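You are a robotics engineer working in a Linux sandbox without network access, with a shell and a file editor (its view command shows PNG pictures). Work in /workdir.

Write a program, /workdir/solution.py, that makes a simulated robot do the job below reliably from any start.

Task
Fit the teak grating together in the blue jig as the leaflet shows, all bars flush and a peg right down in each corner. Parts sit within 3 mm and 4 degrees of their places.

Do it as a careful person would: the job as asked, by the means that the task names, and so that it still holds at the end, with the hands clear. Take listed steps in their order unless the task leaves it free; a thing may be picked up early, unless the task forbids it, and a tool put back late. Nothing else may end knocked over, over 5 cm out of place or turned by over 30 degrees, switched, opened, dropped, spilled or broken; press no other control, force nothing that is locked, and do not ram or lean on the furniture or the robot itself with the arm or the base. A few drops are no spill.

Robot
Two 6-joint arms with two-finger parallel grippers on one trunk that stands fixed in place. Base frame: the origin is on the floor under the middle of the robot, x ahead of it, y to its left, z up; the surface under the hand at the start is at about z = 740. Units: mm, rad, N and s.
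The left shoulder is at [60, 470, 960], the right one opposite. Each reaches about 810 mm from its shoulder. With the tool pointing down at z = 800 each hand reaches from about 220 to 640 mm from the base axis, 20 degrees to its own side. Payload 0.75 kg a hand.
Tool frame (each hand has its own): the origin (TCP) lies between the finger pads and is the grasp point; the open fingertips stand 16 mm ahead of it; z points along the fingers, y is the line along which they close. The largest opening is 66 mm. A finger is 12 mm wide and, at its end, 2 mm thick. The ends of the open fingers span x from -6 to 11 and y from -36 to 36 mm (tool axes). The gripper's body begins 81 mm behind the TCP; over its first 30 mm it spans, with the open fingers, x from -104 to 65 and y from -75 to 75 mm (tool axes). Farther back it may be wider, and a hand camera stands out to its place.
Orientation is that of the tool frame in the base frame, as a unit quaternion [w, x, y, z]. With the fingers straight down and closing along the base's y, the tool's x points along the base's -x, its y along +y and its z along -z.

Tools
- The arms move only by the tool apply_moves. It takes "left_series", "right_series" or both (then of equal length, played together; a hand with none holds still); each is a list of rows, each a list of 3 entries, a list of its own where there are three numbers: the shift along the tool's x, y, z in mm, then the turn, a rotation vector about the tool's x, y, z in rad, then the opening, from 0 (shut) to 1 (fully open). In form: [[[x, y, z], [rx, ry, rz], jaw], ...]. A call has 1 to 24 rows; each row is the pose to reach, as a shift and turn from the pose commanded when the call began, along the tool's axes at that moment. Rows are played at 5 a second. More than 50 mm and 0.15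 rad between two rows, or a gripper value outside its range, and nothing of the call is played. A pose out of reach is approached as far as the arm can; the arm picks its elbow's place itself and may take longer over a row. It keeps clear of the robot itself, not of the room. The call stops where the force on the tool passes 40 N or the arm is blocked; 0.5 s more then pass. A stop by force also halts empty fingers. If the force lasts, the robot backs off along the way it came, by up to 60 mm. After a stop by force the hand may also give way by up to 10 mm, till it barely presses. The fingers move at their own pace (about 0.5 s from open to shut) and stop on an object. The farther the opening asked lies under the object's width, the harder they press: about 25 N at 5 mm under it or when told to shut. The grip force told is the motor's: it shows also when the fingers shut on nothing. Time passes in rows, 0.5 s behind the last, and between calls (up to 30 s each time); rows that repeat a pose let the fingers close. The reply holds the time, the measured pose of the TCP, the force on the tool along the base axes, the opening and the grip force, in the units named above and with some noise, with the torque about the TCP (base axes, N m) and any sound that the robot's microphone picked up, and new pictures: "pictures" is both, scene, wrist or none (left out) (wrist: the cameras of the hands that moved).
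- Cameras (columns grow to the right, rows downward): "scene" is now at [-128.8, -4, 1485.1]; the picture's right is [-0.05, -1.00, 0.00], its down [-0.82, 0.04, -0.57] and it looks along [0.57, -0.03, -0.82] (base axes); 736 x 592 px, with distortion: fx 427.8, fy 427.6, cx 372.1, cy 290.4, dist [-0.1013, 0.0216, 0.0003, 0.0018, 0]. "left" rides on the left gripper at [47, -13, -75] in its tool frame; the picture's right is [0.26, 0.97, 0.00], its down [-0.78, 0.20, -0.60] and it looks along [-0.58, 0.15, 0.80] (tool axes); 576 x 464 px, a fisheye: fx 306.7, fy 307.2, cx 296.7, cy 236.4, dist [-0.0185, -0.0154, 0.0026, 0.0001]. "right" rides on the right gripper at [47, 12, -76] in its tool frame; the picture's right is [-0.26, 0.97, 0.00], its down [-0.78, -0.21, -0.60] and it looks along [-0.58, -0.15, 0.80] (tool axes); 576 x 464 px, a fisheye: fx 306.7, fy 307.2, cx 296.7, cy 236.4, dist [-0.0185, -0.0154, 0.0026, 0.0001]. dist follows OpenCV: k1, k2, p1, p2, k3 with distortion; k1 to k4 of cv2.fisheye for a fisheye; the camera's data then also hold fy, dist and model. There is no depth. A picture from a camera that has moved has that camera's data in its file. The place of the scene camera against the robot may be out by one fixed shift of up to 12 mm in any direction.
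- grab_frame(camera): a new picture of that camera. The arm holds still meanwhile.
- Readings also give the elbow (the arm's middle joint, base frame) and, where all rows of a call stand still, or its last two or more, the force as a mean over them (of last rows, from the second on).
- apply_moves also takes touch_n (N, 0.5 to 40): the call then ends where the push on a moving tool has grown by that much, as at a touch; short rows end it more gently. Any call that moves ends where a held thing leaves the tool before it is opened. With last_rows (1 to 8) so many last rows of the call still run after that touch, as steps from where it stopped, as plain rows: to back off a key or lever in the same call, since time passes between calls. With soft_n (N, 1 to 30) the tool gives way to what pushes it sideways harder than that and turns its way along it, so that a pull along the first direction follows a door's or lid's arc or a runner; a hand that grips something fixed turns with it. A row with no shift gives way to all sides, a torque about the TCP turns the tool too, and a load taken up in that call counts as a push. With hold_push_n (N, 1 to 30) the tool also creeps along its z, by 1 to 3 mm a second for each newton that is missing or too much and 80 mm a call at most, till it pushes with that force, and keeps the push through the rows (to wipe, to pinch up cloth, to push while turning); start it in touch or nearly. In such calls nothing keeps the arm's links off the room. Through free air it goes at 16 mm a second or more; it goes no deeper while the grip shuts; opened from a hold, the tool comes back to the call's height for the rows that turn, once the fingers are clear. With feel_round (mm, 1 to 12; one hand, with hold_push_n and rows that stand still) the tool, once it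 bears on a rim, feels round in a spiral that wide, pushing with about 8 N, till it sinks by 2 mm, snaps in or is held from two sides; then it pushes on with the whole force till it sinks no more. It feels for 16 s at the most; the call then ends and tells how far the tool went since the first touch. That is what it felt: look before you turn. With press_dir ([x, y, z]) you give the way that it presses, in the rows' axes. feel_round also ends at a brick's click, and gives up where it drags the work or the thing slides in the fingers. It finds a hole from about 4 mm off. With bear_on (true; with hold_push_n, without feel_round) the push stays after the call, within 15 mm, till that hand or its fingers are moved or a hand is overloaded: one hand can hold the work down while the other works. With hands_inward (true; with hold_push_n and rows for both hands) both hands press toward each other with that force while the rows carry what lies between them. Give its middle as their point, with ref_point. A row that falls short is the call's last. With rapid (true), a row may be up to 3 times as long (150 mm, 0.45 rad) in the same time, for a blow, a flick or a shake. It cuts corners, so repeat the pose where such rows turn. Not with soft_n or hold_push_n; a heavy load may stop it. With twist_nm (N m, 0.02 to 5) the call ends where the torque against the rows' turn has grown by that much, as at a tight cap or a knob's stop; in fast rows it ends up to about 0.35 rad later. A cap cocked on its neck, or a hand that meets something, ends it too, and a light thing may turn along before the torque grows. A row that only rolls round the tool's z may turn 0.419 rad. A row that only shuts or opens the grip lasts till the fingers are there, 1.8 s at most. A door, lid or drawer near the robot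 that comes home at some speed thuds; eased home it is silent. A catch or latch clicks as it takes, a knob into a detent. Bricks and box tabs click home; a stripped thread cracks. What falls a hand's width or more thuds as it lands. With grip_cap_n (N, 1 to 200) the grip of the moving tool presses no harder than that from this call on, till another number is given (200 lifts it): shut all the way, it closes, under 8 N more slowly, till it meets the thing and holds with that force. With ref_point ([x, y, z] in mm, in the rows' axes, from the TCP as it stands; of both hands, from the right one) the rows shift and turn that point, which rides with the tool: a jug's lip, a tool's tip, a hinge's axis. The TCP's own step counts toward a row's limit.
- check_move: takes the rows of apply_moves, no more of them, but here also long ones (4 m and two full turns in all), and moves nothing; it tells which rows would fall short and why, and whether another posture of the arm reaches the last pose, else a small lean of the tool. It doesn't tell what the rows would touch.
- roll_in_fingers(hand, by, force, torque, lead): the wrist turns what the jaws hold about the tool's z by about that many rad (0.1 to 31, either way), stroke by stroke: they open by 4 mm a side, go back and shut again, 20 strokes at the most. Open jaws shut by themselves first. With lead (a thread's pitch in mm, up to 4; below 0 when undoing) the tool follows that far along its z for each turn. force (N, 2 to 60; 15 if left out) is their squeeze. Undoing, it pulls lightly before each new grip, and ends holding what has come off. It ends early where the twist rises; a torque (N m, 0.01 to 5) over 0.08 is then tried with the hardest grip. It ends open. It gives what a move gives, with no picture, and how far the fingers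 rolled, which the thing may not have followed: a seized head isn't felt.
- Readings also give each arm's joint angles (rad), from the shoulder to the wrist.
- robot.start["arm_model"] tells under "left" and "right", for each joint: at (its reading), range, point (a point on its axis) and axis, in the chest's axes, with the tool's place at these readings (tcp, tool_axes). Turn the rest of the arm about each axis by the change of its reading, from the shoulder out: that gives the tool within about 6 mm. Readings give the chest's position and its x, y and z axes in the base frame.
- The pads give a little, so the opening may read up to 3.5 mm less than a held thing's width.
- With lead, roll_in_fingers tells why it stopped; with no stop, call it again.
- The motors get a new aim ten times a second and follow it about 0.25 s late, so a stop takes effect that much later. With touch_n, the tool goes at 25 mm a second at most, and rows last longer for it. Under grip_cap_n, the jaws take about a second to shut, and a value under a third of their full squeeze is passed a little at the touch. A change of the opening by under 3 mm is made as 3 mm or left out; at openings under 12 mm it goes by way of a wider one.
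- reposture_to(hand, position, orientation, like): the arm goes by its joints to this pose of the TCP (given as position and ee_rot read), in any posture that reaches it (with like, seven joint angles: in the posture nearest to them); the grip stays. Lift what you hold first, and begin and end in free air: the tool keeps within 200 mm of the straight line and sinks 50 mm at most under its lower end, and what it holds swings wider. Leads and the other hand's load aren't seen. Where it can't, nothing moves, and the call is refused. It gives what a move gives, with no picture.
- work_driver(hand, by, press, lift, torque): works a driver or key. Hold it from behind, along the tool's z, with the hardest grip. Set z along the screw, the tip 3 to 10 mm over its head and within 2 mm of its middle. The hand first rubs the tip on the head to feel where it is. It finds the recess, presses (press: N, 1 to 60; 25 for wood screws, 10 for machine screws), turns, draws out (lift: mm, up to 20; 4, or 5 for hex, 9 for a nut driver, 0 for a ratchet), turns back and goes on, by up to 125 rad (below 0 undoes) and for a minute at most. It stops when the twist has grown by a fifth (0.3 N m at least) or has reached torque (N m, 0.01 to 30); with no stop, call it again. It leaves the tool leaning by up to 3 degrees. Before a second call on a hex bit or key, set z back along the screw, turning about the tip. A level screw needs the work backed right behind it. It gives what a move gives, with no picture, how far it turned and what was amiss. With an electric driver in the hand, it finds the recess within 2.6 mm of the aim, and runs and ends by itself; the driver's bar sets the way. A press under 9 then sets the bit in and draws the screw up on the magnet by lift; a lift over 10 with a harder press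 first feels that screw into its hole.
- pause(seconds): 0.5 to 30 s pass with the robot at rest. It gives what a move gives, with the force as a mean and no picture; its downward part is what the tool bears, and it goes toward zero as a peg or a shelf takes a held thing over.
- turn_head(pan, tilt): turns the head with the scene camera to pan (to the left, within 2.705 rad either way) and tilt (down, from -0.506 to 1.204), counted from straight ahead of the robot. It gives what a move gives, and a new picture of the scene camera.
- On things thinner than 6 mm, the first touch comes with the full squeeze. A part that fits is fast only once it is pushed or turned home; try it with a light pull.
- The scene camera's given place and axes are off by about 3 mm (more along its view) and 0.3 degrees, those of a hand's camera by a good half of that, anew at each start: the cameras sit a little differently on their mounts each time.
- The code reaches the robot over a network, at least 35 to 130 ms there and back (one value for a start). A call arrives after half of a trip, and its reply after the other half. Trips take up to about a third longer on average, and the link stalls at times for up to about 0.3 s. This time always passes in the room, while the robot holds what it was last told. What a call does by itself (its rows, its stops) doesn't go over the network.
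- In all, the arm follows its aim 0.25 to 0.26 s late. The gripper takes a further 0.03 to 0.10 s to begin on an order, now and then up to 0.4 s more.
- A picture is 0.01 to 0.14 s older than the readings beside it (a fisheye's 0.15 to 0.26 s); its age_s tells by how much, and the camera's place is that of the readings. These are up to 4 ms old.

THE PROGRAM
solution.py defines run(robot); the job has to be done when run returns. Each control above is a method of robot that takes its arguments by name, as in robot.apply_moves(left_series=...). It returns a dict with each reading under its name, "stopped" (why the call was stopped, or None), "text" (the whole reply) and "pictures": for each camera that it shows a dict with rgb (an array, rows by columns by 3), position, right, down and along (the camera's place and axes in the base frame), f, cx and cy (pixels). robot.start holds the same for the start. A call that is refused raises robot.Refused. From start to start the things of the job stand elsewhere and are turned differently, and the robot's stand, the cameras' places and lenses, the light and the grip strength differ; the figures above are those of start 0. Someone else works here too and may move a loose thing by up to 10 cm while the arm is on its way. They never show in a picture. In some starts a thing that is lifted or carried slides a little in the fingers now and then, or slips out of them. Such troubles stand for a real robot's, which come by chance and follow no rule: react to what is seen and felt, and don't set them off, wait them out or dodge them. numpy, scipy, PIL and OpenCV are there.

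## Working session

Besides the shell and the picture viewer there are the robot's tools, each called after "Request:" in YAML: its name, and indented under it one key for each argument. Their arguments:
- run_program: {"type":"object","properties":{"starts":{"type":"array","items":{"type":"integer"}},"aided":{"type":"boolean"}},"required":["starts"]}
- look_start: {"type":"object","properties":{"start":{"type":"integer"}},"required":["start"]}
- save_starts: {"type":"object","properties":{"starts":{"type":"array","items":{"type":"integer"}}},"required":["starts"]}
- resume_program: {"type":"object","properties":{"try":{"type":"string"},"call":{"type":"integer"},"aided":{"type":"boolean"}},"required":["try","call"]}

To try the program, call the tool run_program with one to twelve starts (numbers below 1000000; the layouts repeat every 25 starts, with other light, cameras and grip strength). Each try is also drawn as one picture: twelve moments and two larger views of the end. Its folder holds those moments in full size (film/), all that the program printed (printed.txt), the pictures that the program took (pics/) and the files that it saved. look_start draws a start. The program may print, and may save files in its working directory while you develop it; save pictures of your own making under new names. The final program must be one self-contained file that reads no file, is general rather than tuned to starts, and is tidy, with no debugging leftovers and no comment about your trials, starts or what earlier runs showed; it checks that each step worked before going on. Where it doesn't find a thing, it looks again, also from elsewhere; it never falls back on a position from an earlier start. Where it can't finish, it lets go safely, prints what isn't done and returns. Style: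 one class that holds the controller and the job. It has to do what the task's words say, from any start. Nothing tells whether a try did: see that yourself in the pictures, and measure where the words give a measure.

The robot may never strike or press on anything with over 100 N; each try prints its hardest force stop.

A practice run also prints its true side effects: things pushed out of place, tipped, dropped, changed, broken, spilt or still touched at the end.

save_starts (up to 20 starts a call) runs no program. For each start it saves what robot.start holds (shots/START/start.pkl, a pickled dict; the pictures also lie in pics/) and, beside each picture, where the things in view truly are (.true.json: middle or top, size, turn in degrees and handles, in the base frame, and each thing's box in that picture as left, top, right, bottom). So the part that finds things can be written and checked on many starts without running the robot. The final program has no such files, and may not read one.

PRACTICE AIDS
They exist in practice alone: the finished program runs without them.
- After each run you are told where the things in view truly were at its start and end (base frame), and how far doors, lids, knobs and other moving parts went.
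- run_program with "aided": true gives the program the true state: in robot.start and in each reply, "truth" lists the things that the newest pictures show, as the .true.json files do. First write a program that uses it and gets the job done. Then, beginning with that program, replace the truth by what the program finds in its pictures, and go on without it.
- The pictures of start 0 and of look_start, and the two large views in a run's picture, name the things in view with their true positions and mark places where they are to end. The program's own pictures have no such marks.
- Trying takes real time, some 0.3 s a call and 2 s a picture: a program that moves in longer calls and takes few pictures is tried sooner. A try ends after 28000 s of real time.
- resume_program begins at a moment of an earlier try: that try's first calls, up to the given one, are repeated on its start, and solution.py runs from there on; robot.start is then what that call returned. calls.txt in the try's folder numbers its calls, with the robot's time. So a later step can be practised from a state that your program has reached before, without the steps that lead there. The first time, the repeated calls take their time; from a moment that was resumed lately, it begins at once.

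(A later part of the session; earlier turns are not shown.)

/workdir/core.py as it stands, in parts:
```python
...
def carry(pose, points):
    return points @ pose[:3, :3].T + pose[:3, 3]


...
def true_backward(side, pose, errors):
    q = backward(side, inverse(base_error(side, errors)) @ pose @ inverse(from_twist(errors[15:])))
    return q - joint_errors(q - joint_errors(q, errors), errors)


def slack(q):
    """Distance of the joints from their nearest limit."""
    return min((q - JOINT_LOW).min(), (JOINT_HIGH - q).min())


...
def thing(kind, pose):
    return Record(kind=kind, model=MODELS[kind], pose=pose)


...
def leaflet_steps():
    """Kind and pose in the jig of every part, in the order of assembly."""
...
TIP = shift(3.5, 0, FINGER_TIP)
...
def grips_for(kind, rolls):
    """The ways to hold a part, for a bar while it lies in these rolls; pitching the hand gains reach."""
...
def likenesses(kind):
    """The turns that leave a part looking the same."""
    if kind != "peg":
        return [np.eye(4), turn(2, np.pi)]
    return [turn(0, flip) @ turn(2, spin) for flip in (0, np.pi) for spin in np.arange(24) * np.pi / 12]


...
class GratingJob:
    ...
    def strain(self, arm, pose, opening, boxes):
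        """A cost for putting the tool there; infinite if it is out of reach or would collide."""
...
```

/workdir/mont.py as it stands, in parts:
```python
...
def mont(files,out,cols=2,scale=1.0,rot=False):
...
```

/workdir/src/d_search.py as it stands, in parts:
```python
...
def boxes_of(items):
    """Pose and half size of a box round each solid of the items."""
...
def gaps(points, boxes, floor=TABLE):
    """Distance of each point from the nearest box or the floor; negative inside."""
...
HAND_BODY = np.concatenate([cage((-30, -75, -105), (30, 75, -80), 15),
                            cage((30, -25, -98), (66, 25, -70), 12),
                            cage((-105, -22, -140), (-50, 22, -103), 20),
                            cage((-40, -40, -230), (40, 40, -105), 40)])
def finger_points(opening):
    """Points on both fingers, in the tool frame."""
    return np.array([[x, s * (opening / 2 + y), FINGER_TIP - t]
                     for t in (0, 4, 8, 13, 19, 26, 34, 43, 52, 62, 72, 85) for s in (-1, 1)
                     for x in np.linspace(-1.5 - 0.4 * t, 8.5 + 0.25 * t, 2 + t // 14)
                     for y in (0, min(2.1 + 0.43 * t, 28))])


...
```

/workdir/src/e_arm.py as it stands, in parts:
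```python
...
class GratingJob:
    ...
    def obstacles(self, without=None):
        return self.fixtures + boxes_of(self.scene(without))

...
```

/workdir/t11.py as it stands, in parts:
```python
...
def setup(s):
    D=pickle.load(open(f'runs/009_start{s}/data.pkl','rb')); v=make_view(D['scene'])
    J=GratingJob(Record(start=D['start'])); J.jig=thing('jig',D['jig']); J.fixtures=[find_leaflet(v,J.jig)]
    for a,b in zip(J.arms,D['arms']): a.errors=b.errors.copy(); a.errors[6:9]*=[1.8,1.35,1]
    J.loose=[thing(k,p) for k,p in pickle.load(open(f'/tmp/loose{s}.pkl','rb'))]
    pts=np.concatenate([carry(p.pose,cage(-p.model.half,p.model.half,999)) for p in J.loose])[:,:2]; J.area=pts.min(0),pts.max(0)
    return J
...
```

```bash
cd /workdir && cat devlib.py devrun.py build.py t11.py lay.py; ls runs; ls runs/022_start27 | head -30; ls /tmp/*.pkl v/*.pkl
```

```text
import pickle
np.set_printoptions(linewidth=200,suppress=True,precision=1)
LOG=open('log.txt','w')
def log(*a): print(*a,file=LOG,flush=True)
def tw(t): return np.r_[t[:3],np.degrees(t[3:])]
def overlay(view,scene,items,name=None):
    im=cv2.resize(view.rgb[...,::-1].astype(np.uint8),None,fx=1.5,fy=1.5,interpolation=cv2.INTER_CUBIC)
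    for it in items:
        c=outline(view,scene,it,4)
        if c is None: continue
        seek_edges(c,3); off=((c.seen-c.pixel)*c.normal).sum(1)
        for u,o,k in zip(c.pixel,off,c.found):
            cv2.circle(im,tuple((((u+.5)*1.5-.5)*16).astype(int).tolist()),16,(0,255,0) if k and abs(o)<.8 else (0,255,255) if k else (0,0,255),-1,cv2.LINE_AA,4)
    im=cv2.rotate(im,cv2.ROTATE_180) if view.fisheye else im
    if name: cv2.putText(im,name,(5,20),0,.7,(0,255,255),2); cv2.imwrite(name+'.jpg',im)
    return im
MOVES=[];READS=[]
class Dev(GratingJob):
    n=0; stops=0; troubles=0; calls=0; phase=''; cur=None; ms=[]; nr=0; legs=0; seats=0; events=[]
    def read(s,reply):
        s.calls+=1; super().read(reply)
        if reply['stopped']:
            s.stops+='left the tool' not in reply['stopped']
            log('   !!STOP',reply['stopped'][:70],reply['time_s'],'call',s.calls-1)
        if s.stops>5: raise SystemExit
    def look(s,arm,*a,**k):
        c0=s.tool(arm); g0=arm.held and arm.grip; v=super().look(arm,*a,**k); s.n+=1; name=f'l{s.n:03d}'
        overlay(v,s.scene(),[i for i in s.scene() if np.linalg.norm(i.pose[:3,3]-v.pose[:3,3])<380],name)
        p=s.cur.part if s.cur else None
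        log('     ',name,f"t{s.reply['time_s']:.0f}",'cam',tw(difference(s.tool(arm),c0)),f'jig {s.jig.met}/{s.jig.in_sight}',p and f'part {p.met}/{p.in_sight}',tw(to_twist(inverse(TIP)@arm.grip@inverse(g0)@TIP)) if arm.held else '')
        return v
    def aim(s,arm,goal,points,height,tol,*a):
        s.ms=[]; super().aim(arm,goal,points,height,tol,*a); s.miss(arm,goal,points)
        log('      aim',tol,np.array(s.ms),'h',round((carry(s.tool(arm),points)-carry(goal,points))[:,2].mean(),1))
    def miss(s,*a):
        m=super().miss(*a); s.ms.append(m); return m
    def seat(s,*a):
        s.seats+=1; return super().seat(*a)
    def take(s,plan):
        s.legs+=1; s.cur=plan; h=inverse(plan.hold.face)@plan.hold.pose@TIP; w=s.approach(plan.arm,plan.hold,plan.part,plan.part.pose,plan.hold.leans)
        log('TAKE',len(s.fitted),plan.part.kind,plan.part.pose[:3,3],'roll',roll_of(plan.part),plan.arm.name,'final' if plan.final else 'STAGE' if plan.release is plan.rest else 'TIP','cost',round(plan.cost,1),'at',h[:3,3],'pitch',round(np.arctan2(h[0,2]+h[1,2],-h[2,2]),2),'w',plan.hold.width,'lean',round((plan.part.pose@w.tool)[2,1],2),'call',s.calls-1,f"t{s.reply['time_s']:.0f}")
        super().take(plan); log('  took opening',plan.arm.opening,tw(to_twist(inverse(TIP)@plan.arm.grip@plan.hold.pose@TIP)))
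    def bring(s,*a):
        try: super().bring(*a)
        except RuntimeError as e:
            log('TROUBLE',e,'at',s.cur.part.pose[:3,3],'call',s.calls-1); s.troubles+=1
            if s.troubles>6: raise SystemExit
            raise
    def look_round(s,point):
        s.nr+=1
        if s.nr>10: raise SystemExit
        V=super().look_round(point); log('ROUND',s.nr,np.array(point))
        pickle.dump(dict(views=[{**vars(v),'rgb':v.rgb.astype(np.uint8),'clear':v.clear.astype(np.float16)} for v in V],known=[(i.kind,i.pose) for i in s.scene()],kind=s.skind),open(f'round{s.nr}.pkl','wb')); return V
    def search(s,kind,place):
        s.skind=kind; log('SEARCH',kind,s.last_seen,'missing',s.missing(kind)); F=super().search(kind,place)
        log('FOUND',[(p.pose[:3,3].round(),Rotation.from_matrix(p.pose[:3,:3]).as_euler('ZYX',degrees=True).round(),f'{p.met}/{p.in_sight}') for p in F]); return F
    def note(s,tag,a,place,part=None):
        pose=s.tool(a)@a.grip if a.held else part.pose; e=ends((a.held or part).kind); o=unit((place[:3,3]-shoulder(a.side))*[1,1,0]); B=np.array([o,[-o[1],o[0],0],[0,0,1]])
        log('   ',tag,((carry(pose,e)-carry(place,e))@B.T).ravel(),'F',(B@s.reply[a.name+'_force']).round())
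def run(robot):
    J=Dev(robot)
    try: J.run()
    except SystemExit: print('gave up')
    finally: print('legs',J.legs,'seats',J.seats,'troubles',J.troubles,'fitted',len(J.fitted))
import sys,glob
core=''.join(open(f).read() for f in sorted(glob.glob('src/[a-z]_*.py')))
open('core.py','w').write(core)
open('solution.py','w').write(core+''.join('\n\n'+open(f).read() for f in sys.argv[1:]))
import core
from core import *
import pickle,time,sys
np.set_printoptions(linewidth=200,suppress=True,precision=1)
def setup(s):
    D=pickle.load(open(f'runs/009_start{s}/data.pkl','rb')); v=make_view(D['scene'])
    J=GratingJob(Record(start=D['start'])); J.jig=thing('jig',D['jig']); J.fixtures=[find_leaflet(v,J.jig)]
    for a,b in zip(J.arms,D['arms']): a.errors=b.errors.copy(); a.errors[6:9]*=[1.8,1.35,1]
    J.loose=[thing(k,p) for k,p in pickle.load(open(f'/tmp/loose{s}.pkl','rb'))]
    pts=np.concatenate([carry(p.pose,cage(-p.model.half,p.model.half,999)) for p in J.loose])[:,:2]; J.area=pts.min(0),pts.max(0)
    return J
def chain(J,parts,place):
    o=''
    for k in range(6):
        plan=min([J.plan(p,place) for p in parts],key=lambda p:p.cost); parts=[plan.part]; kind=plan.part.kind
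        if not np.isfinite(plan.cost): o+='FAIL'; break
        h=inverse(plan.hold.face)@plan.hold.pose@TIP; lean=(plan.part.pose@J.approach(plan.arm,plan.hold,plan.part,plan.part.pose,plan.hold.leans).tool)[2,1]
        o+=f"{plan.arm.name[0].upper()}{'t' if plan.hold.width==31.2 else ''}{abs(h[0,3]):.0f}/{np.arctan2(h[0,2]+h[1,2],-h[2,2]):.2f}"+(f"l{abs(lean):.2f}" if abs(lean)>.05 else '')+f"({plan.cost:.0f})"
        p=plan.part.pose
        if kind!='peg' and p[2,3]<757: J.vacated.append((plan.part.model.half[0],shift(*p[:2,3],TABLE)@turn(2,heading(p[:2,0]))))
        plan.part.pose=plan.rest
        if plan.final: break
        o+='>' if plan.release is plan.rest else '^'
    return plan,o
if __name__=='__main__':
  ROLL=int(sys.argv[2])
  for s in map(int,sys.argv[3:]):
    J=setup(s); t=time.time(); out=[]
    for kind,place in leaflet_steps():
        place=J.jig.pose@place; parts=[p for p in J.loose if p.kind==kind]
        if ROLL:
            if kind=='peg': break
            parts=[min([J.plan(p,place) for p in parts],key=lambda p:p.cost).part]
            parts[0].pose=lying(kind,shift(z=-10)@parts[0].pose,ROLL)
        plan,o=chain(J,parts,place)
        if ROLL: o=''.join(c for c in o if c in 'LRt^>')+o[o.find('('):o.find(')')+1]+('FAIL' if 'FAIL' in o else '')
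        plan.part.pose=place; J.loose=[p for p in J.loose if p is not plan.part]; J.fitted.append(plan.part); out.append(o)
    if not ROLL: out=[o if '>' in o or 'F' in o or 'l' in o or 't' in o else o[0] for o in out]
    print(s,J.jig.pose[:2,3].round(),f'{time.time()-t:.0f}s',' '.join(out[:4]),'|',' '.join(out[4:10]),'|',' '.join(out[10:]),flush=True)
import json,glob,sys
def layout(s):
    T={}
    for f in glob.glob(f'shots/{s}/pics/*.true.json'):
        for t in json.load(open(f))['things']: T[(t['name'],tuple(t['centre']))]=t
    return [t for k,t in sorted(T.items())]
if __name__=='__main__':
  for s in range(12):
    print(s,'; '.join(f"{''.join(w[0] for w in t['name'].split())} {t['centre'][0]:.0f},{t['centre'][1]:.0f}"+(f"/{t['yaw']:.0f}" if 'peg' not in t['name'] or t['tilt'] else '')+('L' if t['tilt'] else '') for t in layout(s)))
002_start1
003_start0
004_start0
005_start0
005_start2
006_start0
007_start0
008_start1
009_start0
009_start1
009_start10
009_start11
009_start2
009_start3
009_start4
009_start5
009_start6
009_start7
009_start8
009_start9
010_start0
011_start0
012_start0
013_start0
014_start2
015_start0
016_start0
016_start8
017_start0
018_start0
019_start0
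019_start1
020_start0
021_start0
022_start27
022_start28
022_start29
022_start30
022_start31
022_start32
calls.txt
film
film.png
l001.jpg
l002.jpg
l003.jpg
l004.jpg
l005.jpg
l006.jpg
l007.jpg
l008.jpg
l009.jpg
l010.jpg
l011.jpg
l012.jpg
l013.jpg
l014.jpg
l015.jpg
l016.jpg
l017.jpg
l018.jpg
l019.jpg
l020.jpg
l021.jpg
l022.jpg
l023.jpg
l024.jpg
l025.jpg
l026.jpg
l027.jpg
/tmp/loose0.pkl
/tmp/loose1.pkl
/tmp/loose10.pkl
/tmp/loose11.pkl
/tmp/loose2.pkl
/tmp/loose3.pkl
/tmp/loose4.pkl
/tmp/loose5.pkl
/tmp/loose6.pkl
/tmp/loose7.pkl
/tmp/loose8.pkl
/tmp/loose9.pkl
v/loose0.pkl
v/loose1.pkl
v/loose10.pkl
v/loose11.pkl
v/loose2.pkl
v/loose3.pkl
v/loose4.pkl
v/loose5.pkl
v/loose6.pkl
v/loose7.pkl
v/loose8.pkl
v/loose9.pkl
```

```bash
cd /workdir && cat runs/022_start27/log.txt | cut -c1-200 | tail -120
```

```text
    glide [ 1.3  0.  -0.5  1.2 -0.  -0.1] F [-21.  -6.   8.]
      l078 t509 cam [-0.4 -0.8  0.   0.1  0.  -0.1] jig 5/24 part 5/6 [-0. -0. -0. -0. -0.  0.]
    down  [ 0.5 -0.2 -0.4  0.3 -0.5  0. ] F [-21.  -6.   8.]
      l079 t514 cam [ 0.5  0.  -0.5 -0.   0.   0. ] jig 38/38 part 25/30 
    left  [-0.8 -0.5  0.   0.8  1.1 -0. ] F [ 5.  1. -6.]
TAKE 8 cross slat [ 374.3 -437.6  750. ] roll 0 right final cost 2.9 at [-45.5   0.    1.2] pitch 0.45 w 18.0 lean 0.0 call 231 t514
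      l080 t526 cam [-1.7  0.7 -1.2 -0.2  0.2  0. ] jig 38/38 part 308/317 
      l081 t528 cam [ 0.4 -0.2  0.2 -0.1 -0.1 -0. ] jig 38/38 part 353/393 
      aim 1.5 [1.4 1.4] h 6.0
      l082 t534 cam [0. 0. 0. 0. 0. 0.] jig 38/38 part 250/346 [-0.5 -0.1  0.   0.2 -0.4  0. ]
  took opening 17.1 [ 0.7 -0.1  0.1  0.2 -0.2  0. ]
      l083 t542 cam [ 0.9  0.   0.7 -0.   0.2 -0.1] jig 129/131 part 93/119 [ 0.4  0.   0.8 -0.1  4.3 -0.2]
      aim 2.0 [1.5 1.5] h 2.5
      l084 t544 cam [ 0.5  0.2 -0.3 -0.   0.  -0.1] jig 93/121 part 85/110 [ 0.  0.  0. -0.  0. -0.]
      aim 1.0 [1.7 1.1 1.4 1. ] h 3.0
    aimed [ 1.2 -0.8 12.8  1.5 -0.4 13.1] F [-2. -2.  1.]
    lower [ 1.  -0.7 12.1  1.2 -0.6 12.1] F [-8.  0.  8.]
    push  [ 1.9 -1.4  7.1  2.4 -0.8  9.3] F [9. 4. 9.]
      l085 t553 cam [-0.5 -0.2  0.2  0.1 -0.1 -0.1] jig 68/104 part 86/91 [ 0.  -0.2 -0.1  0.2 -5.   0.2]
    down  [ 1.8 -1.4  4.1  0.9 -1.2 20.8] F [9. 4. 9.]
      aim 2.0 [3.1 1.  1. ] h 3.2
      l086 t558 cam [ 0.4  0.3  0.2 -0.   0.1  0.1] jig 115/116 part 85/96 [ 0.  -0.   0.   0.  -0.2  0. ]
      aim 1.0 [0.5 0.5] h 1.3
    aimed [ 0.  -0.3 10.8 -0.1 -0.4 11.7] F [-9. -2.  2.]
    lower [-0.8  0.1  8.6 -1.  -0.1  9.2] F [-14.  -3.   4.]
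    push  [ 0.3 -0.1  7.7  0.  -0.3 10.8] F [13.  3.  5.]
      l087 t563 cam [-0.3 -0.2  0.   0.   0.  -0.1] jig 124/127 part 62/67 [ 0.1 -0.1  0.2  0.  -0.1 -0. ]
    down  [-0.1 -0.1  7.5 -0.5 -0.4 10.8] F [13.  3.  5.]
      aim 2.0 [3.  2.1] h 10.4
      l088 t569 cam [ 0.5 -0.1  0.1  0.  -0.1  0. ] jig 99/101 part 105/114 [-0.  0. -0.  0. -0.  0.]
      aim 1.0 [0.3] h 9.0
    aimed [ 4.   0.5 18.2  3.7  0.2 19.8] F [-5. -1.  8.]
    lower [ 4.3  0.3 18.1  4.1  0.1 19.7] F [-19.  -3.  13.]
    push  [ 4.9  0.6 17.8  4.7  0.4 20.8] F [19.  4.  0.]
      l089 t578 cam [-0.2  0.1 -0.2  0.1  0.1 -0. ] jig 99/102 part 87/99 [-0.1  0.1 -0.2  0.  -0.1  0.1]
    down  [ 4.9  0.9 17.8  4.5  0.5 20.8] F [19.  4.  0.]
      aim 2.0 [2.6 1.2] h 0.9
      l090 t584 cam [ 0.  -0.1  0.1 -0.1  0.   0. ] jig 131/132 part 78/87 [-0. -0. -0. -0. -0. -0.]
      aim 1.0 [3.  0.8 0.8] h 2.1
    aimed [-1.9  0.2 11.5 -2.   0.2 12.8] F [18.  4. -5.]
    lower [-2.   0.7  8.2 -2.2  0.4  8.9] F [-19.  -4.   8.]
    push  [-1.1  0.7  7.9 -1.4  0.5 10. ] F [12.  4.  7.]
      l091 t591 cam [-0.2  0.3  0.   0.1 -0.  -0.1] jig 128/133 part 60/65 [-0.2  0.1 -0.3 -0.  -0.1  0. ]
    down  [-1.   1.2  8.2 -1.3  0.8 10.7] F [12.  4.  7.]
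      aim 2.0 [4.4 1.2 1.2] h 9.0
      l092 t595 cam [ 0.2 -0.   0.  -0.1  0.  -0. ] jig 119/120 part 97/108 [ 0.  -0.   0.1 -0.  -0.  -0. ]
      aim 1.0 [0.9] h 8.8
    aimed [ 2.9  1.3 18.   3.   1.4 19.6] F [-6. -0.  8.]
    lower [ 2.8  1.2 17.4  2.9  1.3 19. ] F [-20.  -2.  13.]
    push  [ 2.5  1.5 17.2  2.9  2.  19.9] F [20.  4. -1.]
      l093 t605 cam [-0.1  0.   0.   0.1  0.   0. ] jig 109/110 part 92/103 [-0.2  0.1 -0.5  0.  -1.9  0.1]
    down  [ 2.6  1.6 16.6  2.6  1.9 24.6] F [20.  4. -1.]
      aim 2.0 [4.9 0.7 0.7] h 3.9
      l094 t609 cam [ 0.3  0.1 -0.2  0.  -0.   0.1] jig 114/115 part 83/103 [ 0.1  0.   0.3 -0.   0.8 -0.1]
      aim 1.0 [0.9 0.9] h 7.8
    aimed [ 2.4 -1.1 17.2  2.7 -0.8 18.3] F [10.  1.  2.]
    lower [ 0.4 -1.5  8.6  0.8 -1.   7.9] F [-21.  -3.   8.]
    push  [ 0.8 -1.3  8.1  1.1 -1.   9.9] F [19.  4.  1.]
      l095 t615 cam [-0.4  0.1  0.5  0.1  0.  -0.1] jig 112/117 part 63/71 [-0.1  0.1 -0.1 -0.  -0.6  0. ]
    down  [ 0.7 -1.   8.4  0.7 -0.8 11.7] F [19.  4.  1.]
      aim 2.0 [7.1 1.8 1.8] h 2.5
      l096 t620 cam [ 0.3  0.2 -0.3 -0.   0.   0.1] jig 119/120 part 83/94 [ 0. -0.  0.  0.  0. -0.]
      aim 1.0 [2.6 2.1 2.  4.3] h 6.5
      l097 t627 cam [ 0.  -0.5 -0.1 -0.1 -0.   0. ] jig 96/97 part 77/89 [ 0. -0.  0.  0. -0. -0.]
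      aim 1.0 [4.6 2.1 2.2 2.4] h 3.3
      l098 t633 cam [-0.1 -0.1  0.  -0.  -0.1 -0.1] jig 111/112 part 73/82 [-0.  -0.  -0.   0.  -0.1  0. ]
      aim 1.0 [2.8 3.3 3.9 4.  3.6] h 3.3
    aimed [ 3.8 -2.8 12.9  3.2 -3.5 13.8] F [-10.  -4.  -1.]
    lower [ 2.4 -1.6  8.8  1.7 -2.4  8.7] F [-10.  -2.   8.]
    push  [ 3.  -1.9  8.5  2.3 -2.7 10.2] F [18.  4. -1.]
      l099 t642 cam [-0.   0.2  0.2  0.  -0.   0. ] jig 112/113 part 71/73 [-0.8  0.1  0.1 -0.1 -1.1 -0.3]
    down  [ 3.6 -2.4  8.2  3.5 -2.4 13.2] F [18.  4. -1.]
      aim 2.0 [3.2 5.4 2.6] h 7.7
      l100 t648 cam [ 0.  -0.  -0.2 -0.1  0.1 -0. ] jig 128/129 part 95/101 [-0.   0.   0.1 -0.  -0.  -0. ]
      aim 1.0 [1.4 1.4 1.1 0.5] h 7.0
    aimed [-0.5  0.2 16.8 -0.6  0.  17.3] F [-12.  -2.  -2.]
    lower [-2.8  1.   9.1 -2.5  1.3  8.5] F [-3. -1.  6.]
    push  [-2.8  1.2  9.  -2.5  1.5  9.5] F [22.  3. -3.]
      l101 t657 cam [-0.   0.2  0.   0.1  0.1  0.1] jig 139/141 part 63/65 [-0.4 -0.   0.2 -0.  -1.2 -0.1]
    down  [-2.5  1.   8.4 -1.9  1.8 11.8] F [22.  3. -3.]
TROUBLE it would not go down at [565.7 -34.5 784.2] call 316
      l102 t668 cam [0. 0. 0. 0. 0. 0.] jig 139/141 part 256/347 [-5.6  0.   1.6 -0.1 -1.   0.1]
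      aim 2.0 [0.9 0.9] h 4.5
      l103 t671 cam [0. 0. 0. 0. 0. 0.] jig 139/141 part 248/350 [ 0. -0. -0. -0.  0.  0.]
      aim 1.0 [1.1 0.5 0.5] h 3.1
    aimed [ 1.9 -0.9  3.5  2.5 -1.   2.8] F [-5.  2. -0.]
    lower [ 0.6 -0.6  1.   1.1 -0.7  0.8] F [-4.  1. 10.]
      l104 t678 cam [ 0.1  0.  -0.   0.   0.   0. ] jig 139/141 part 252/363 [-0.1 -0.2  0.6 -0.1 -0.6  0. ]
    down  [ 0.9 -0.4  0.1  1.4 -0.5  1.7] F [-5.  1. 11.]
TAKE 8 cross slat [ 376.1 -439.6  750. ] roll 0 right final cost 2.9 at [-45.5   0.    1.2] pitch 0.45 w 18.0 lean 0.0 call 327 t684
      l105 t686 cam [-1.1  0.4 -1.2 -0.2  0.2  0. ] jig 139/141 part 301/314 
      l106 t688 cam [-0.  -0.2  0.1 -0.1  0.  -0. ] jig 139/141 part 368/388 
      aim 1.5 [2.  2.2 1.3 1.3] h 10.3
      l107 t698 cam [0. 0. 0. 0. 0. 0.] jig 139/141 part 245/346 [-0.5 -0.   0.2  0.3 -0.5  0.2]
  took opening 17.1 [-0.8 -0.  -0.8  0.3 -0.4  0.2]
      l108 t708 cam [ 1.4  0.3  1.  -0.   0.2 -0. ] jig 128/131 part 125/125 [ 0.4 -0.1  0.   0.1  0.6  0.1]
      aim 2.0 [1.1 1.1] h 5.4
      l109 t710 cam [-0.1  0.2 -0.2  0.1  0.1 -0. ] jig 111/112 part 107/107 [ 0.  0.  0.  0.  0. -0.]
      aim 1.0 [1.2 0.9 0.9] h 1.1
    aimed [ 0.3  0.7 11.4  0.5  0.9 10.8] F [15.  3. -5.]
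    lower [-0.6 -0.1  9.1 -0.6 -0.   8.5] F [-15.  -3.   3.]
    push  [-0.4 -0.1  3.4 -0.7 -0.4  3.6] F [15.  3.  0.]
    glide [ 0.3 -0.3 -0.8 -0.1 -0.7  0.4] F [-19.  -5.   5.]
      l110 t719 cam [-0.   0.5  0.3  0.   0.2 -0.1] jig 102/119 part 27/27 [ 5.6 -0.1 -1.1 -0.   6.  -0.1]
    down  [ -3.6   3.5   1.8  -4.5   3.7 -14.6] F [-19.  -5.   5.]
      l111 t726 cam [ 0.2 -0.9 -0.3 -0.1 -0.  -0. ] jig 143/146 part 22/22 
    left  [-0.7  1.3 -0.  -0.9  1.1  0. ] F [18.  3. -5.]
TAKE 9 cross slat [ 719.  -205.4  750. ] roll 0 right final cost 15.5 at [-49.5   0.    0.6] pitch 0.05 w 18.0 lean -0.58 call 350 t726
      l112 t737 cam [-0.2 -1.6  0.7 -0.4 -0.1  0.2] jig 149/186 part 247/258 
      l113 t739 cam [ 0.4 -0.2  0.1 -0.1 -0.1 -0.1] jig 22/24 part 207/212 
      aim 1.5 [1.1 1.1] h 5.2
   !!STOP stopped in row 6 (right hand): the held thing left the tool; the comma 744.6 call 357
TROUBLE it slipped out of the fingers at [ 718.2 -206.1  781.2] call 358
SEARCH cross slat [ 718.2 -206.1] missing 1
      l114 t765 cam [0. 0. 0. 0. 0. 0.] jig 22/24 part 207/212 
      l115 t769 cam [-0.4 -0.7 -0.4 -0.2  0.1  0.1] jig 110/166 part 207/212 
      l116 t774 cam [ 1.3  0.2  0.6 -0.2  0.1  0. ] jig 98/106 part 207/212 
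      l117 t779 cam [ 0.8 -0.3  0.3 -0.1 -0.1  0. ] jig 179/205 part 207/212 
ROUND 1 [ 738.7 -194.8]
FOUND [(array([ 742., -194.,  749.]), array([115.,   0., -90.]), '459/459')]
```

```bash
cd /workdir && cat mont.py && python mont.py v/m1.jpg 2 0.9 0 runs/022_start27/l082.jpg runs/022_start27/l083.jpg runs/022_start27/l086.jpg runs/022_start27/l102.jpg
```

```text
import sys,cv2,numpy as np
def mont(files,out,cols=2,scale=1.0,rot=False):
    ims=[]
    for f in files:
        im=cv2.imread(f) if isinstance(f,str) else f
        if rot: im=cv2.rotate(im,cv2.ROTATE_180)
        im=cv2.resize(im,None,fx=scale,fy=scale,interpolation=cv2.INTER_CUBIC)
        if isinstance(f,str): cv2.putText(im,f.split('/')[-1],(5,18),0,0.55,(0,255,255),1)
        ims.append(im)
    h=max(i.shape[0] for i in ims); w=max(i.shape[1] for i in ims)
    ims=[cv2.copyMakeBorder(i,0,h-i.shape[0],0,w-i.shape[1],0) for i in ims]
    while len(ims)%cols: ims.append(np.zeros_like(ims[0]))
    cv2.imwrite(out,np.vstack([np.hstack(ims[i:i+cols]) for i in range(0,len(ims),cols)]))
if __name__=='__main__':
    mont(sys.argv[5:],sys.argv[1],int(sys.argv[2]),float(sys.argv[3]),int(sys.argv[4]))
```

View /workdir/v/m1.jpg

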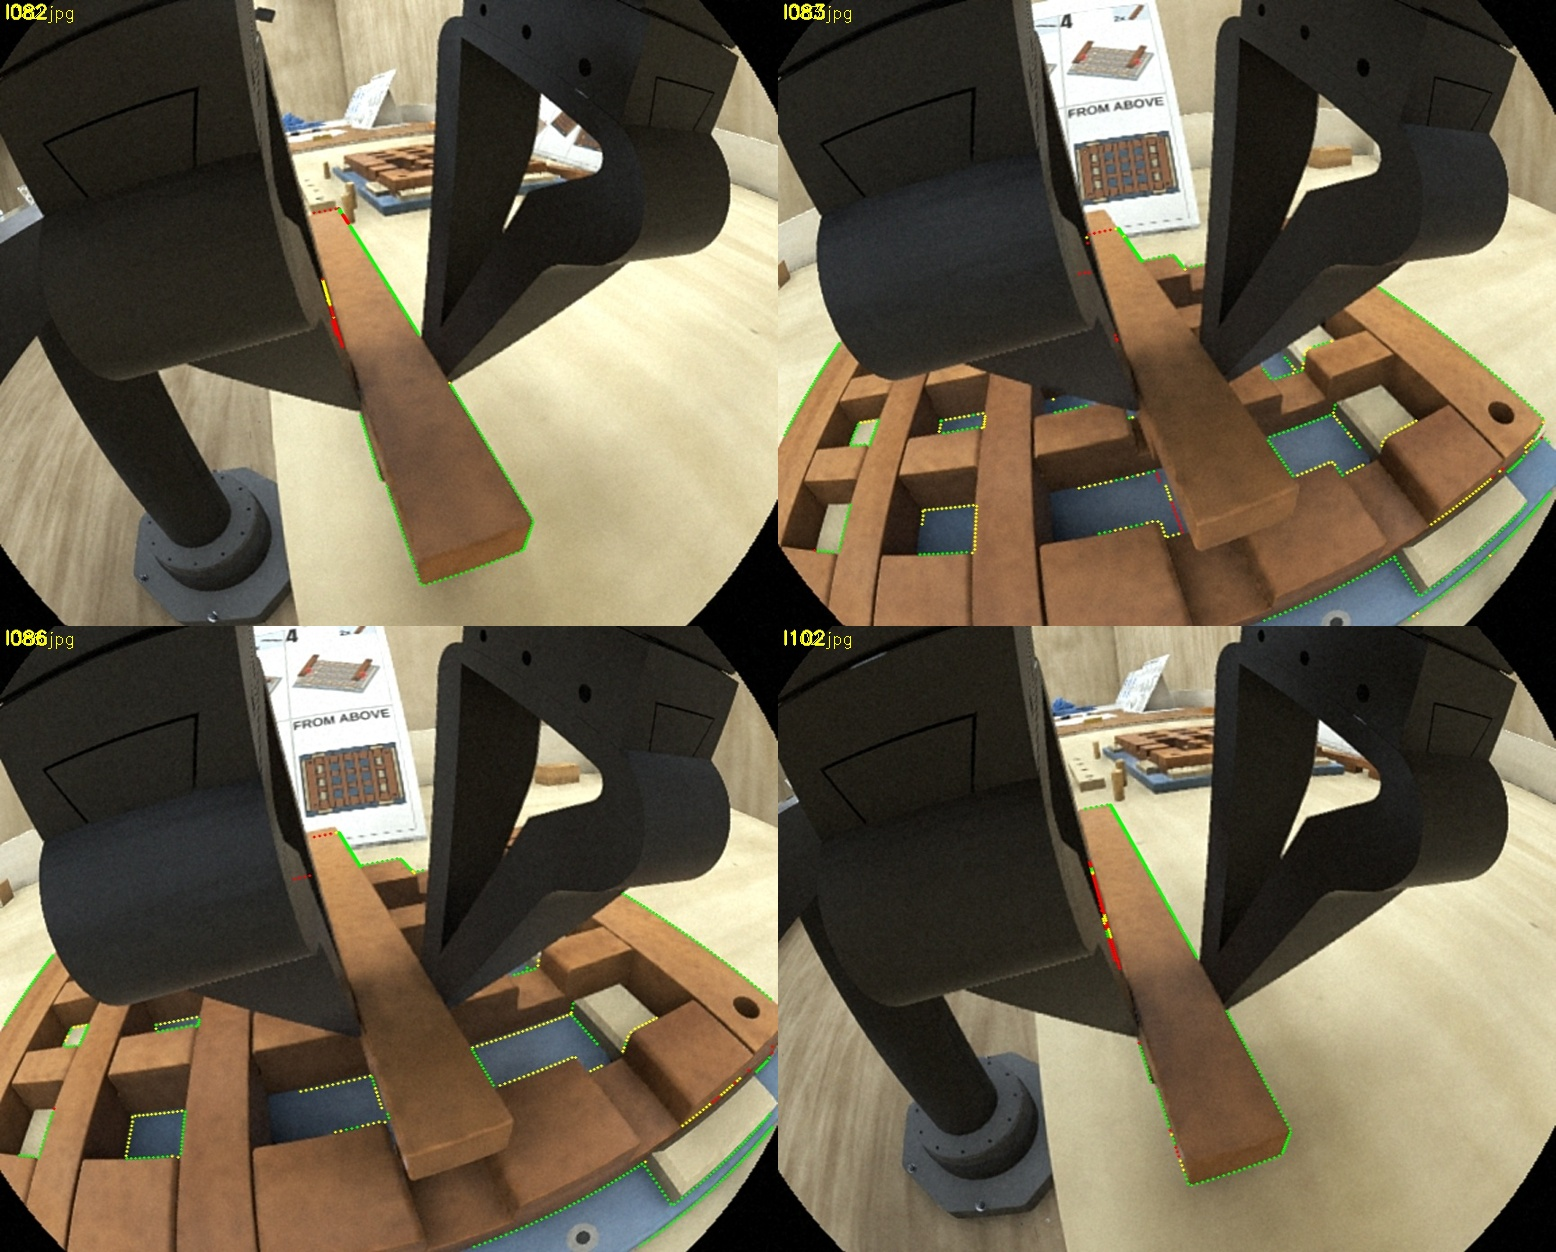

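```bash
cd /workdir && grep -h "TAKE\|TROUBLE\|took" runs/022_start30/log.txt | cut -c1-170; echo; grep -h "TAKE" runs/022_start32/log.txt | cut -c1-170 | sed -n 4,10p; python lay.py | cut -c1-330; grep -h TAKE runs/022_start2[789]/log.txt runs/022_start31/log.txt | grep -v "lean -*0.0 " | cut -c1-170
```

```text
TAKE 0 long frame rail [499.4 331.8 750. ] roll 0 left final cost 9.2 at [-100.     1.3    4.2] pitch 0.45 w 31.2 lean -0.0 call 18 t66
  took opening 30.7 [-1.7 -0.1 -0.8 -0.   2.3  0.1]
TROUBLE it sits badly in the hand at [494.5 333.6 785.9] call 26
TAKE 0 long frame rail [493.8 332.3 750. ] roll 0 left final cost 9.2 at [-100.     1.3    4.2] pitch 0.45 w 31.2 lean -0.0 call 36 t126
  took opening 30.7 [-0.4 -0.2 -1.2  0.2  2.3  0.1]
TROUBLE it sits badly in the hand at [492.5 334.4 787.8] call 45
TAKE 0 long frame rail [491.5 333.2 750. ] roll 0 left final cost 9.2 at [-100.     1.3    4.2] pitch 0.45 w 31.2 lean -0.0 call 55 t186
  took opening 30.7 [ 0.3 -0.1 -0.1  0.2  2.4  0. ]
TAKE 1 long frame rail [506.5 391.8 750. ] roll 0 left final cost 1.3 at [-49.5   0.    0.6] pitch 0.05 w 30.0 lean 0.0 call 74 t232
  took opening 29.2 [-0.7 -0.   0.2  0.3 -0.6  0.2]
TAKE 2 long bearer [553.4 480.  750. ] roll 0 left final cost 1.9 at [-99.5   0.    0.6] pitch 0.05 w 18.0 lean -0.0 call 91 t265
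  took opening 17.0 [-0.3 -0.   0.4 -0.2 -0.5  0.2]
TAKE 3 long bearer [567.6 253.5 750. ] roll 0 left final cost 1.5 at [-49.5   0.    0.6] pitch 0.05 w 18.0 lean 0.0 call 106 t296
  took opening 17.2 [ 0.2  0.1 -0.6 -0.3 -0.1  0.2]
TAKE 4 short frame rail [ 396.6 -293.1  750. ] roll 0 right STAGE cost 6.2 at [-49.5   0.    0.6] pitch 0.05 w 30.0 lean 0.0 call 127 t342
  took opening 29.4 [ 0.1  0.1 -0.3 -0.5  0.1 -0.4]
TAKE 4 short frame rail [434.4   4.  782. ] roll 0 left final cost 1.6 at [-49.5   0.    0.6] pitch 0.05 w 30.0 lean -0.0 call 145 t381
  took opening 29.4 [-1.4 -0.  -1.4  0.4 -0.2 -0. ]
TAKE 5 short frame rail [ 657.9 -385.9  750. ] roll 0 right final cost 4.9 at [-49.5   0.    0.6] pitch 0.05 w 30.0 lean -0.18 call 162 t420
  took opening 29.8 [-1.  -0.  -0.3 -0.2 -0.9 -0.3]
TAKE 6 cross slat [ 582.  -226.1  750. ] roll 0 right STAGE cost 6.0 at [-49.5   0.    0.6] pitch 0.05 w 18.0 lean 0.0 call 182 t458
  took opening 17.2 [-1.6 -0.2 -0.3  0.2 -0.4 -0.2]
TAKE 6 cross slat [435.2   3.9 782. ] roll 0 left final cost 1.6 at [-49.5   0.    0.6] pitch 0.05 w 18.0 lean -0.0 call 199 t500
  took opening 17.2 [-0.1 -0.1 -0.8 -0.   0.2  0.3]
TROUBLE it slipped out of the fingers at [515.2 121.  793.8] call 207

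TAKE 3 long bearer [606.2 205.8 750. ] roll 0 left final cost 3.8 at [-95.5   0.    1.2] pitch 0.45 w 18.0 lean -0.0 call 78 t195
TAKE 4 short frame rail [ 460.5 -296.6  750. ] roll 0 right STAGE cost 6.8 at [-47.5   0.    0.9] pitch 0.25 w 30.0 lean 0.0 call 99 t238
TAKE 4 short frame rail [494.3  32.8 782. ] roll 0 left final cost 1.6 at [-49.5   0.    0.6] pitch 0.05 w 30.0 lean -0.0 call 117 t276
TAKE 4 short frame rail [630.6 464.3 750. ] roll 0 left final cost 1.4 at [-49.5   0.    0.6] pitch 0.05 w 30.0 lean -0.0 call 136 t311
TAKE 4 short frame rail [624.2 464.8 750. ] roll 0 left final cost 1.4 at [-49.5   0.    0.6] pitch 0.05 w 30.0 lean 0.0 call 151 t348
TAKE 5 short frame rail [ 624.3 -374.9  750. ] roll 0 right final cost 1.8 at [-49.5   0.    0.6] pitch 0.05 w 30.0 lean 0.0 call 170 t388
TAKE 6 cross slat [ 383.7 -233.9  750. ] roll 0 right STAGE cost 7.2 at [-49.5   0.    0.6] pitch 0.05 w 18.0 lean 0.0 call 190 t426
0 cs 330,-278/-89; cs 462,-420/-93; cs 514,-415/-90; cs 752,-430/-46; lb 367,254/80; lb 620,349/20; lfr 544,458/178; lfr 566,219/5; op 326,-124; op 348,15; op 381,-53; op 486,-279; sfr 406,-381/-91; sfr 573,-386/-85
1 cs 277,-472/-80; cs 464,-442/75; cs 577,-469/85; cs 626,-448/-88; lb 495,97/4; lb 525,356/32; lfr 445,177/-2; lfr 448,233/1; op 258,-52; op 283,28; op 324,-239; op 334,-57/-90L; sfr 379,-463/-96; sfr 685,-346/97
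2 cs 375,-439/88; cs 377,-147/94; cs 520,-304/84; cs 718,-204/105; lb 527,207/-5; lb 581,469/-13; lfr 550,280/0; lfr 584,338/-5; op 371,-4; op 415,-174; op 430,-117; op 434,115; sfr 438,-300/-89; sfr 602,-357/-102
3 cs 314,-240/87; cs 460,-419/-100; cs 569,-267/177; cs 573,-408/-76; lb 511,350/5; lb 546,146/-1; lfr 457,453/1; lfr 566,265/-174; op 306,-83; op 331,118; op 359,120; op 384,-128; sfr 389,-354/-87; sfr 709,-373/-91
4 cs 401,-241/-88; cs 522,-313/-85; cs 641,-387/-98; cs 743,-321/-87; lb 549,215/-1; lb 591,176/178; lfr 510,276/-4; lfr 681,466/162; op 358,43; op 369,-15; op 372,129; op 444,9; sfr 452,-360/-88; sfr 579,-415/-85
5 cs 343,-243/-95; cs 457,-261/-90; cs 555,-371/-73; cs 580,-228/8; lb 554,474/-19; lb 568,249/-169; lfr 499,327/0; lfr 506,384/0; op 304,127; op 328,78; op 358,149; op 375,-33; sfr 398,-297/-93; sfr 654,-391/-81
6 cs 260,-81/-88; cs 480,-251/-95; cs 533,-215/-95; cs 592,-259/-101; lb 503,305/5; lb 519,540/-11; lfr 457,444/0; lfr 470,371/-2; op 268,222; op 317,73; op 318,260; op 343,18; sfr 360,-343/-130; sfr 667,-315/-93
7 cs 374,-237/-107; cs 507,-366/-95; cs 562,-309/-88; cs 700,-292/-77; lb 593,446/176; lb 597,202/1; lfr 526,340/-2; lfr 657,264/0; op 350,-89; op 374,-13; op 423,216; op 444,72; sfr 451,-298/-92; sfr 611,-377/-88
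8 cs 397,-168/88; cs 508,-230/-90; cs 570,-289/-88; cs 735,-257/89; lb 497,518/-177; lb 574,297/-6; lfr 505,439/0; lfr 560,384/-1; op 338,96; op 349,181; op 364,-27; op 425,185; sfr 466,-255/-89; sfr 642,-207/-107
9 cs 323,-282/-97; cs 452,-294/-93; cs 495,-246/88; cs 692,-337/107; lb 457,251/-4; lb 522,554/-150; lfr 455,330/0; lfr 499,414/0; op 303,183; op 307,148; op 309,39; op 310,10; sfr 401,-268/-94; sfr 588,-243/-77
10 cs 286,-445/-90; cs 432,-342/-167; cs 454,-490/88; cs 704,-355/19; lb 494,323/-12; lb 503,105/-4; lfr 421,243/3; lfr 459,177/1; op 266,-9; op 271,-70; op 321,-80; op 327,-176/-90L; sfr 353,-532/-87; sfr 583,-474/20
11 cs 299,-352/-91; cs 429,-367/-93; cs 513,-496/-76; cs 724,-441/-85; lb 470,147/-175; lb 514,314/-25; lfr 457,205/0; lfr 529,426/3; op 296,-103; op 328,-228; op 368,12; op 391,-124; sfr 361,-374/-98; sfr 591,-339/-89
TAKE 9 cross slat [ 719.  -205.4  750. ] roll 0 right final cost 15.5 at [-49.5   0.    0.6] pitch 0.05 w 18.0 lean -0.58 call 350 t726
TAKE 5 short frame rail [ 713.1 -372.   750. ] roll 0 right final cost 8.1 at [-49.5   0.    0.6] pitch 0.05 w 30.0 lean -0.33 call 162 t390
TAKE 9 cross slat [ 752.8 -318.6  750. ] roll 0 right final cost 16.4 at [-49.5   0.    0.6] pitch 0.05 w 18.0 lean -0.58 call 260 t594
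TAKE 5 short frame rail [ 675.4 -318.7  750. ] roll 0 right final cost 4.8 at [-49.5   0.    0.6] pitch 0.05 w 30.0 lean -0.18 call 135 t323
```

```bash
cd /workdir && cat > t17.py <<'E'
from t11 import *
for s in (2,4,5,7,8,9):
    J=setup(s); kind,place=leaflet_steps()[0]; place=J.jig.pose@place; part=[p for p in J.loose if p.kind==kind][0]
    print(s,J.jig.pose[:2,3].round())
    boxes=J.obstacles(part)+boxes_of([thing(kind,place)]); rows=[]
    for arm,hold in product(J.arms[:1],grips_for(kind,[0])):
        for like in likenesses(kind):
            pose=place@like@hold.pose; q=true_backward(arm.side,pose,arm.errors)
            if slack(q)>-0.03:
                h=hold.pose@TIP
                rows.append(f"  {'t' if hold.width>31 else 's'}{h[0,3]:.0f}/{np.arctan2(h[0,2]+h[1,2],-h[2,2]):.2f} slack {slack(q):.3f} q4 {q[4]:.2f} fing {gaps(carry(pose,finger_points(hold.width+5)),boxes).min():.1f} body {gaps(carry(pose,HAND_BODY),boxes).min():.0f} cost {hold.cost+J.strain(arm,pose,hold.width+5,boxes):.1f}")
    print('\n'.join(rows))
E
python t17.py
```

```text
2 [575.  -5.]
  t-100/0.65 slack 0.015 q4 0.85 fing 2.0 body 39 cost inf
  t-100/0.80 slack 0.094 q4 0.67 fing 2.0 body 24 cost 9.1
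4 [571. -18.]
  t-100/0.80 slack 0.053 q4 0.73 fing 2.0 body 24 cost 10.4
5 [520.  42.]
  s-96/0.45 slack 0.043 q4 1.22 fing 1.0 body 53 cost 6.0
  s-94/0.62 slack 0.090 q4 1.11 fing 0.5 body 38 cost inf
  s-92/0.75 slack 0.096 q4 1.07 fing 0.2 body 25 cost inf
  s-42/0.75 slack -0.022 q4 1.11 fing 2.5 body 23 cost inf
  t-100/0.20 slack -0.016 q4 1.34 fing 2.0 body 66 cost inf
  t-100/0.45 slack 0.235 q4 0.85 fing 2.0 body 56 cost 7.4
  t-100/0.65 slack 0.305 q4 0.63 fing 2.0 body 39 cost 7.9
  t-100/0.80 slack 0.320 q4 0.56 fing 2.0 body 24 cost 8.3
  t-50/0.45 slack 0.067 q4 1.04 fing 2.0 body 56 cost 8.7
  t-50/0.65 slack 0.182 q4 0.77 fing 2.0 body 39 cost 7.4
  t-50/0.80 slack 0.211 q4 0.67 fing 2.0 body 24 cost 7.8
  t0/0.80 slack 0.048 q4 0.83 fing 2.0 body 32 cost 9.6
7 [574.  -7.]
  t-100/0.80 slack 0.035 q4 0.77 fing 2.0 body 24 cost 11.1
8 [580.  89.]
  t-100/0.45 slack 0.156 q4 0.89 fing 2.0 body 56 cost 7.3
  t-100/0.65 slack 0.258 q4 0.60 fing 2.0 body 39 cost 7.8
  t-100/0.80 slack 0.286 q4 0.48 fing 2.0 body 24 cost 9.6
  t-50/0.65 slack 0.140 q4 0.74 fing 2.0 body 39 cost 7.3
  t-50/0.80 slack 0.186 q4 0.59 fing 2.0 body 24 cost 7.7
  t0/0.80 slack 0.033 q4 0.75 fing 2.0 body 32 cost 10.1
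9 [528.  42.]
  s-96/0.45 slack 0.006 q4 1.28 fing 1.0 body 53 cost inf
  s-94/0.62 slack 0.062 q4 1.16 fing 0.5 body 38 cost inf
  s-92/0.75 slack 0.070 q4 1.12 fing 0.2 body 25 cost inf
  t-100/0.45 slack 0.215 q4 0.90 fing 2.0 body 56 cost 7.4
  t-100/0.65 slack 0.288 q4 0.67 fing 2.0 body 39 cost 7.9
  t-100/0.80 slack 0.304 q4 0.59 fing 2.0 body 24 cost 8.3
  t-50/0.45 slack 0.036 q4 1.09 fing 2.0 body 56 cost 9.7
  t-50/0.65 slack 0.162 q4 0.81 fing 2.0 body 39 cost 7.4
  t-50/0.80 slack 0.193 q4 0.71 fing 2.0 body 24 cost 7.8
  t0/0.80 slack 0.025 q4 0.87 fing 2.0 body 32 cost 10.4
```

```bash
cd /workdir && python build.py >/dev/null; cp solution.py /tmp/plain.py; python build.py devlib.py devrun.py; grep -n "ROUND\|SEARCH\|FOUND" runs/022_start30/log.txt | cut -c1-120; cat > t18.py <<'E'
from core import *
import pickle,sys
from mont import mont
def load(f):
    D=pickle.load(open(f,'rb'))
    V=[Record(**{**v,'rgb':v['rgb'].astype(np.float32),'clear':v['clear'].astype(np.float32)}) for v in D['views']]
    return V,[thing(k,p) for k,p in D['known']],D['kind']
if __name__=='__main__':
    V,K,kind=load(sys.argv[1])
    mont([v.rgb[...,::-1].astype(np.uint8) for v in V],'v/m1.jpg',2,1.2,True)
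E
python t18.py runs/022_start30/round3.pkl
```

```text
8:SEARCH long frame rail [494.5 333.6] missing 1
13:ROUND 1 [494.9 332.9]
14:FOUND [(array([494., 332., 750.]), array([-0.,  0.,  0.]), '830/907')]
22:SEARCH long frame rail [492.5 334.4] missing 1
27:ROUND 2 [492.5 333.5]
28:FOUND [(array([492., 333., 750.]), array([-1.,  0., -0.]), '805/872')]
176:SEARCH cross slat [515.2 121. ] missing 1
181:ROUND 3 [515.2 121. ]
186:ROUND 4 [505.3 118.5]
191:ROUND 5 [662.  118.5]
196:ROUND 6 [348.6 118.5]
201:ROUND 7 [505.3 302.4]
206:ROUND 8 [505.3 -65.3]
211:ROUND 9 [662.  302.4]
216:ROUND 10 [662.  -65.3]
```

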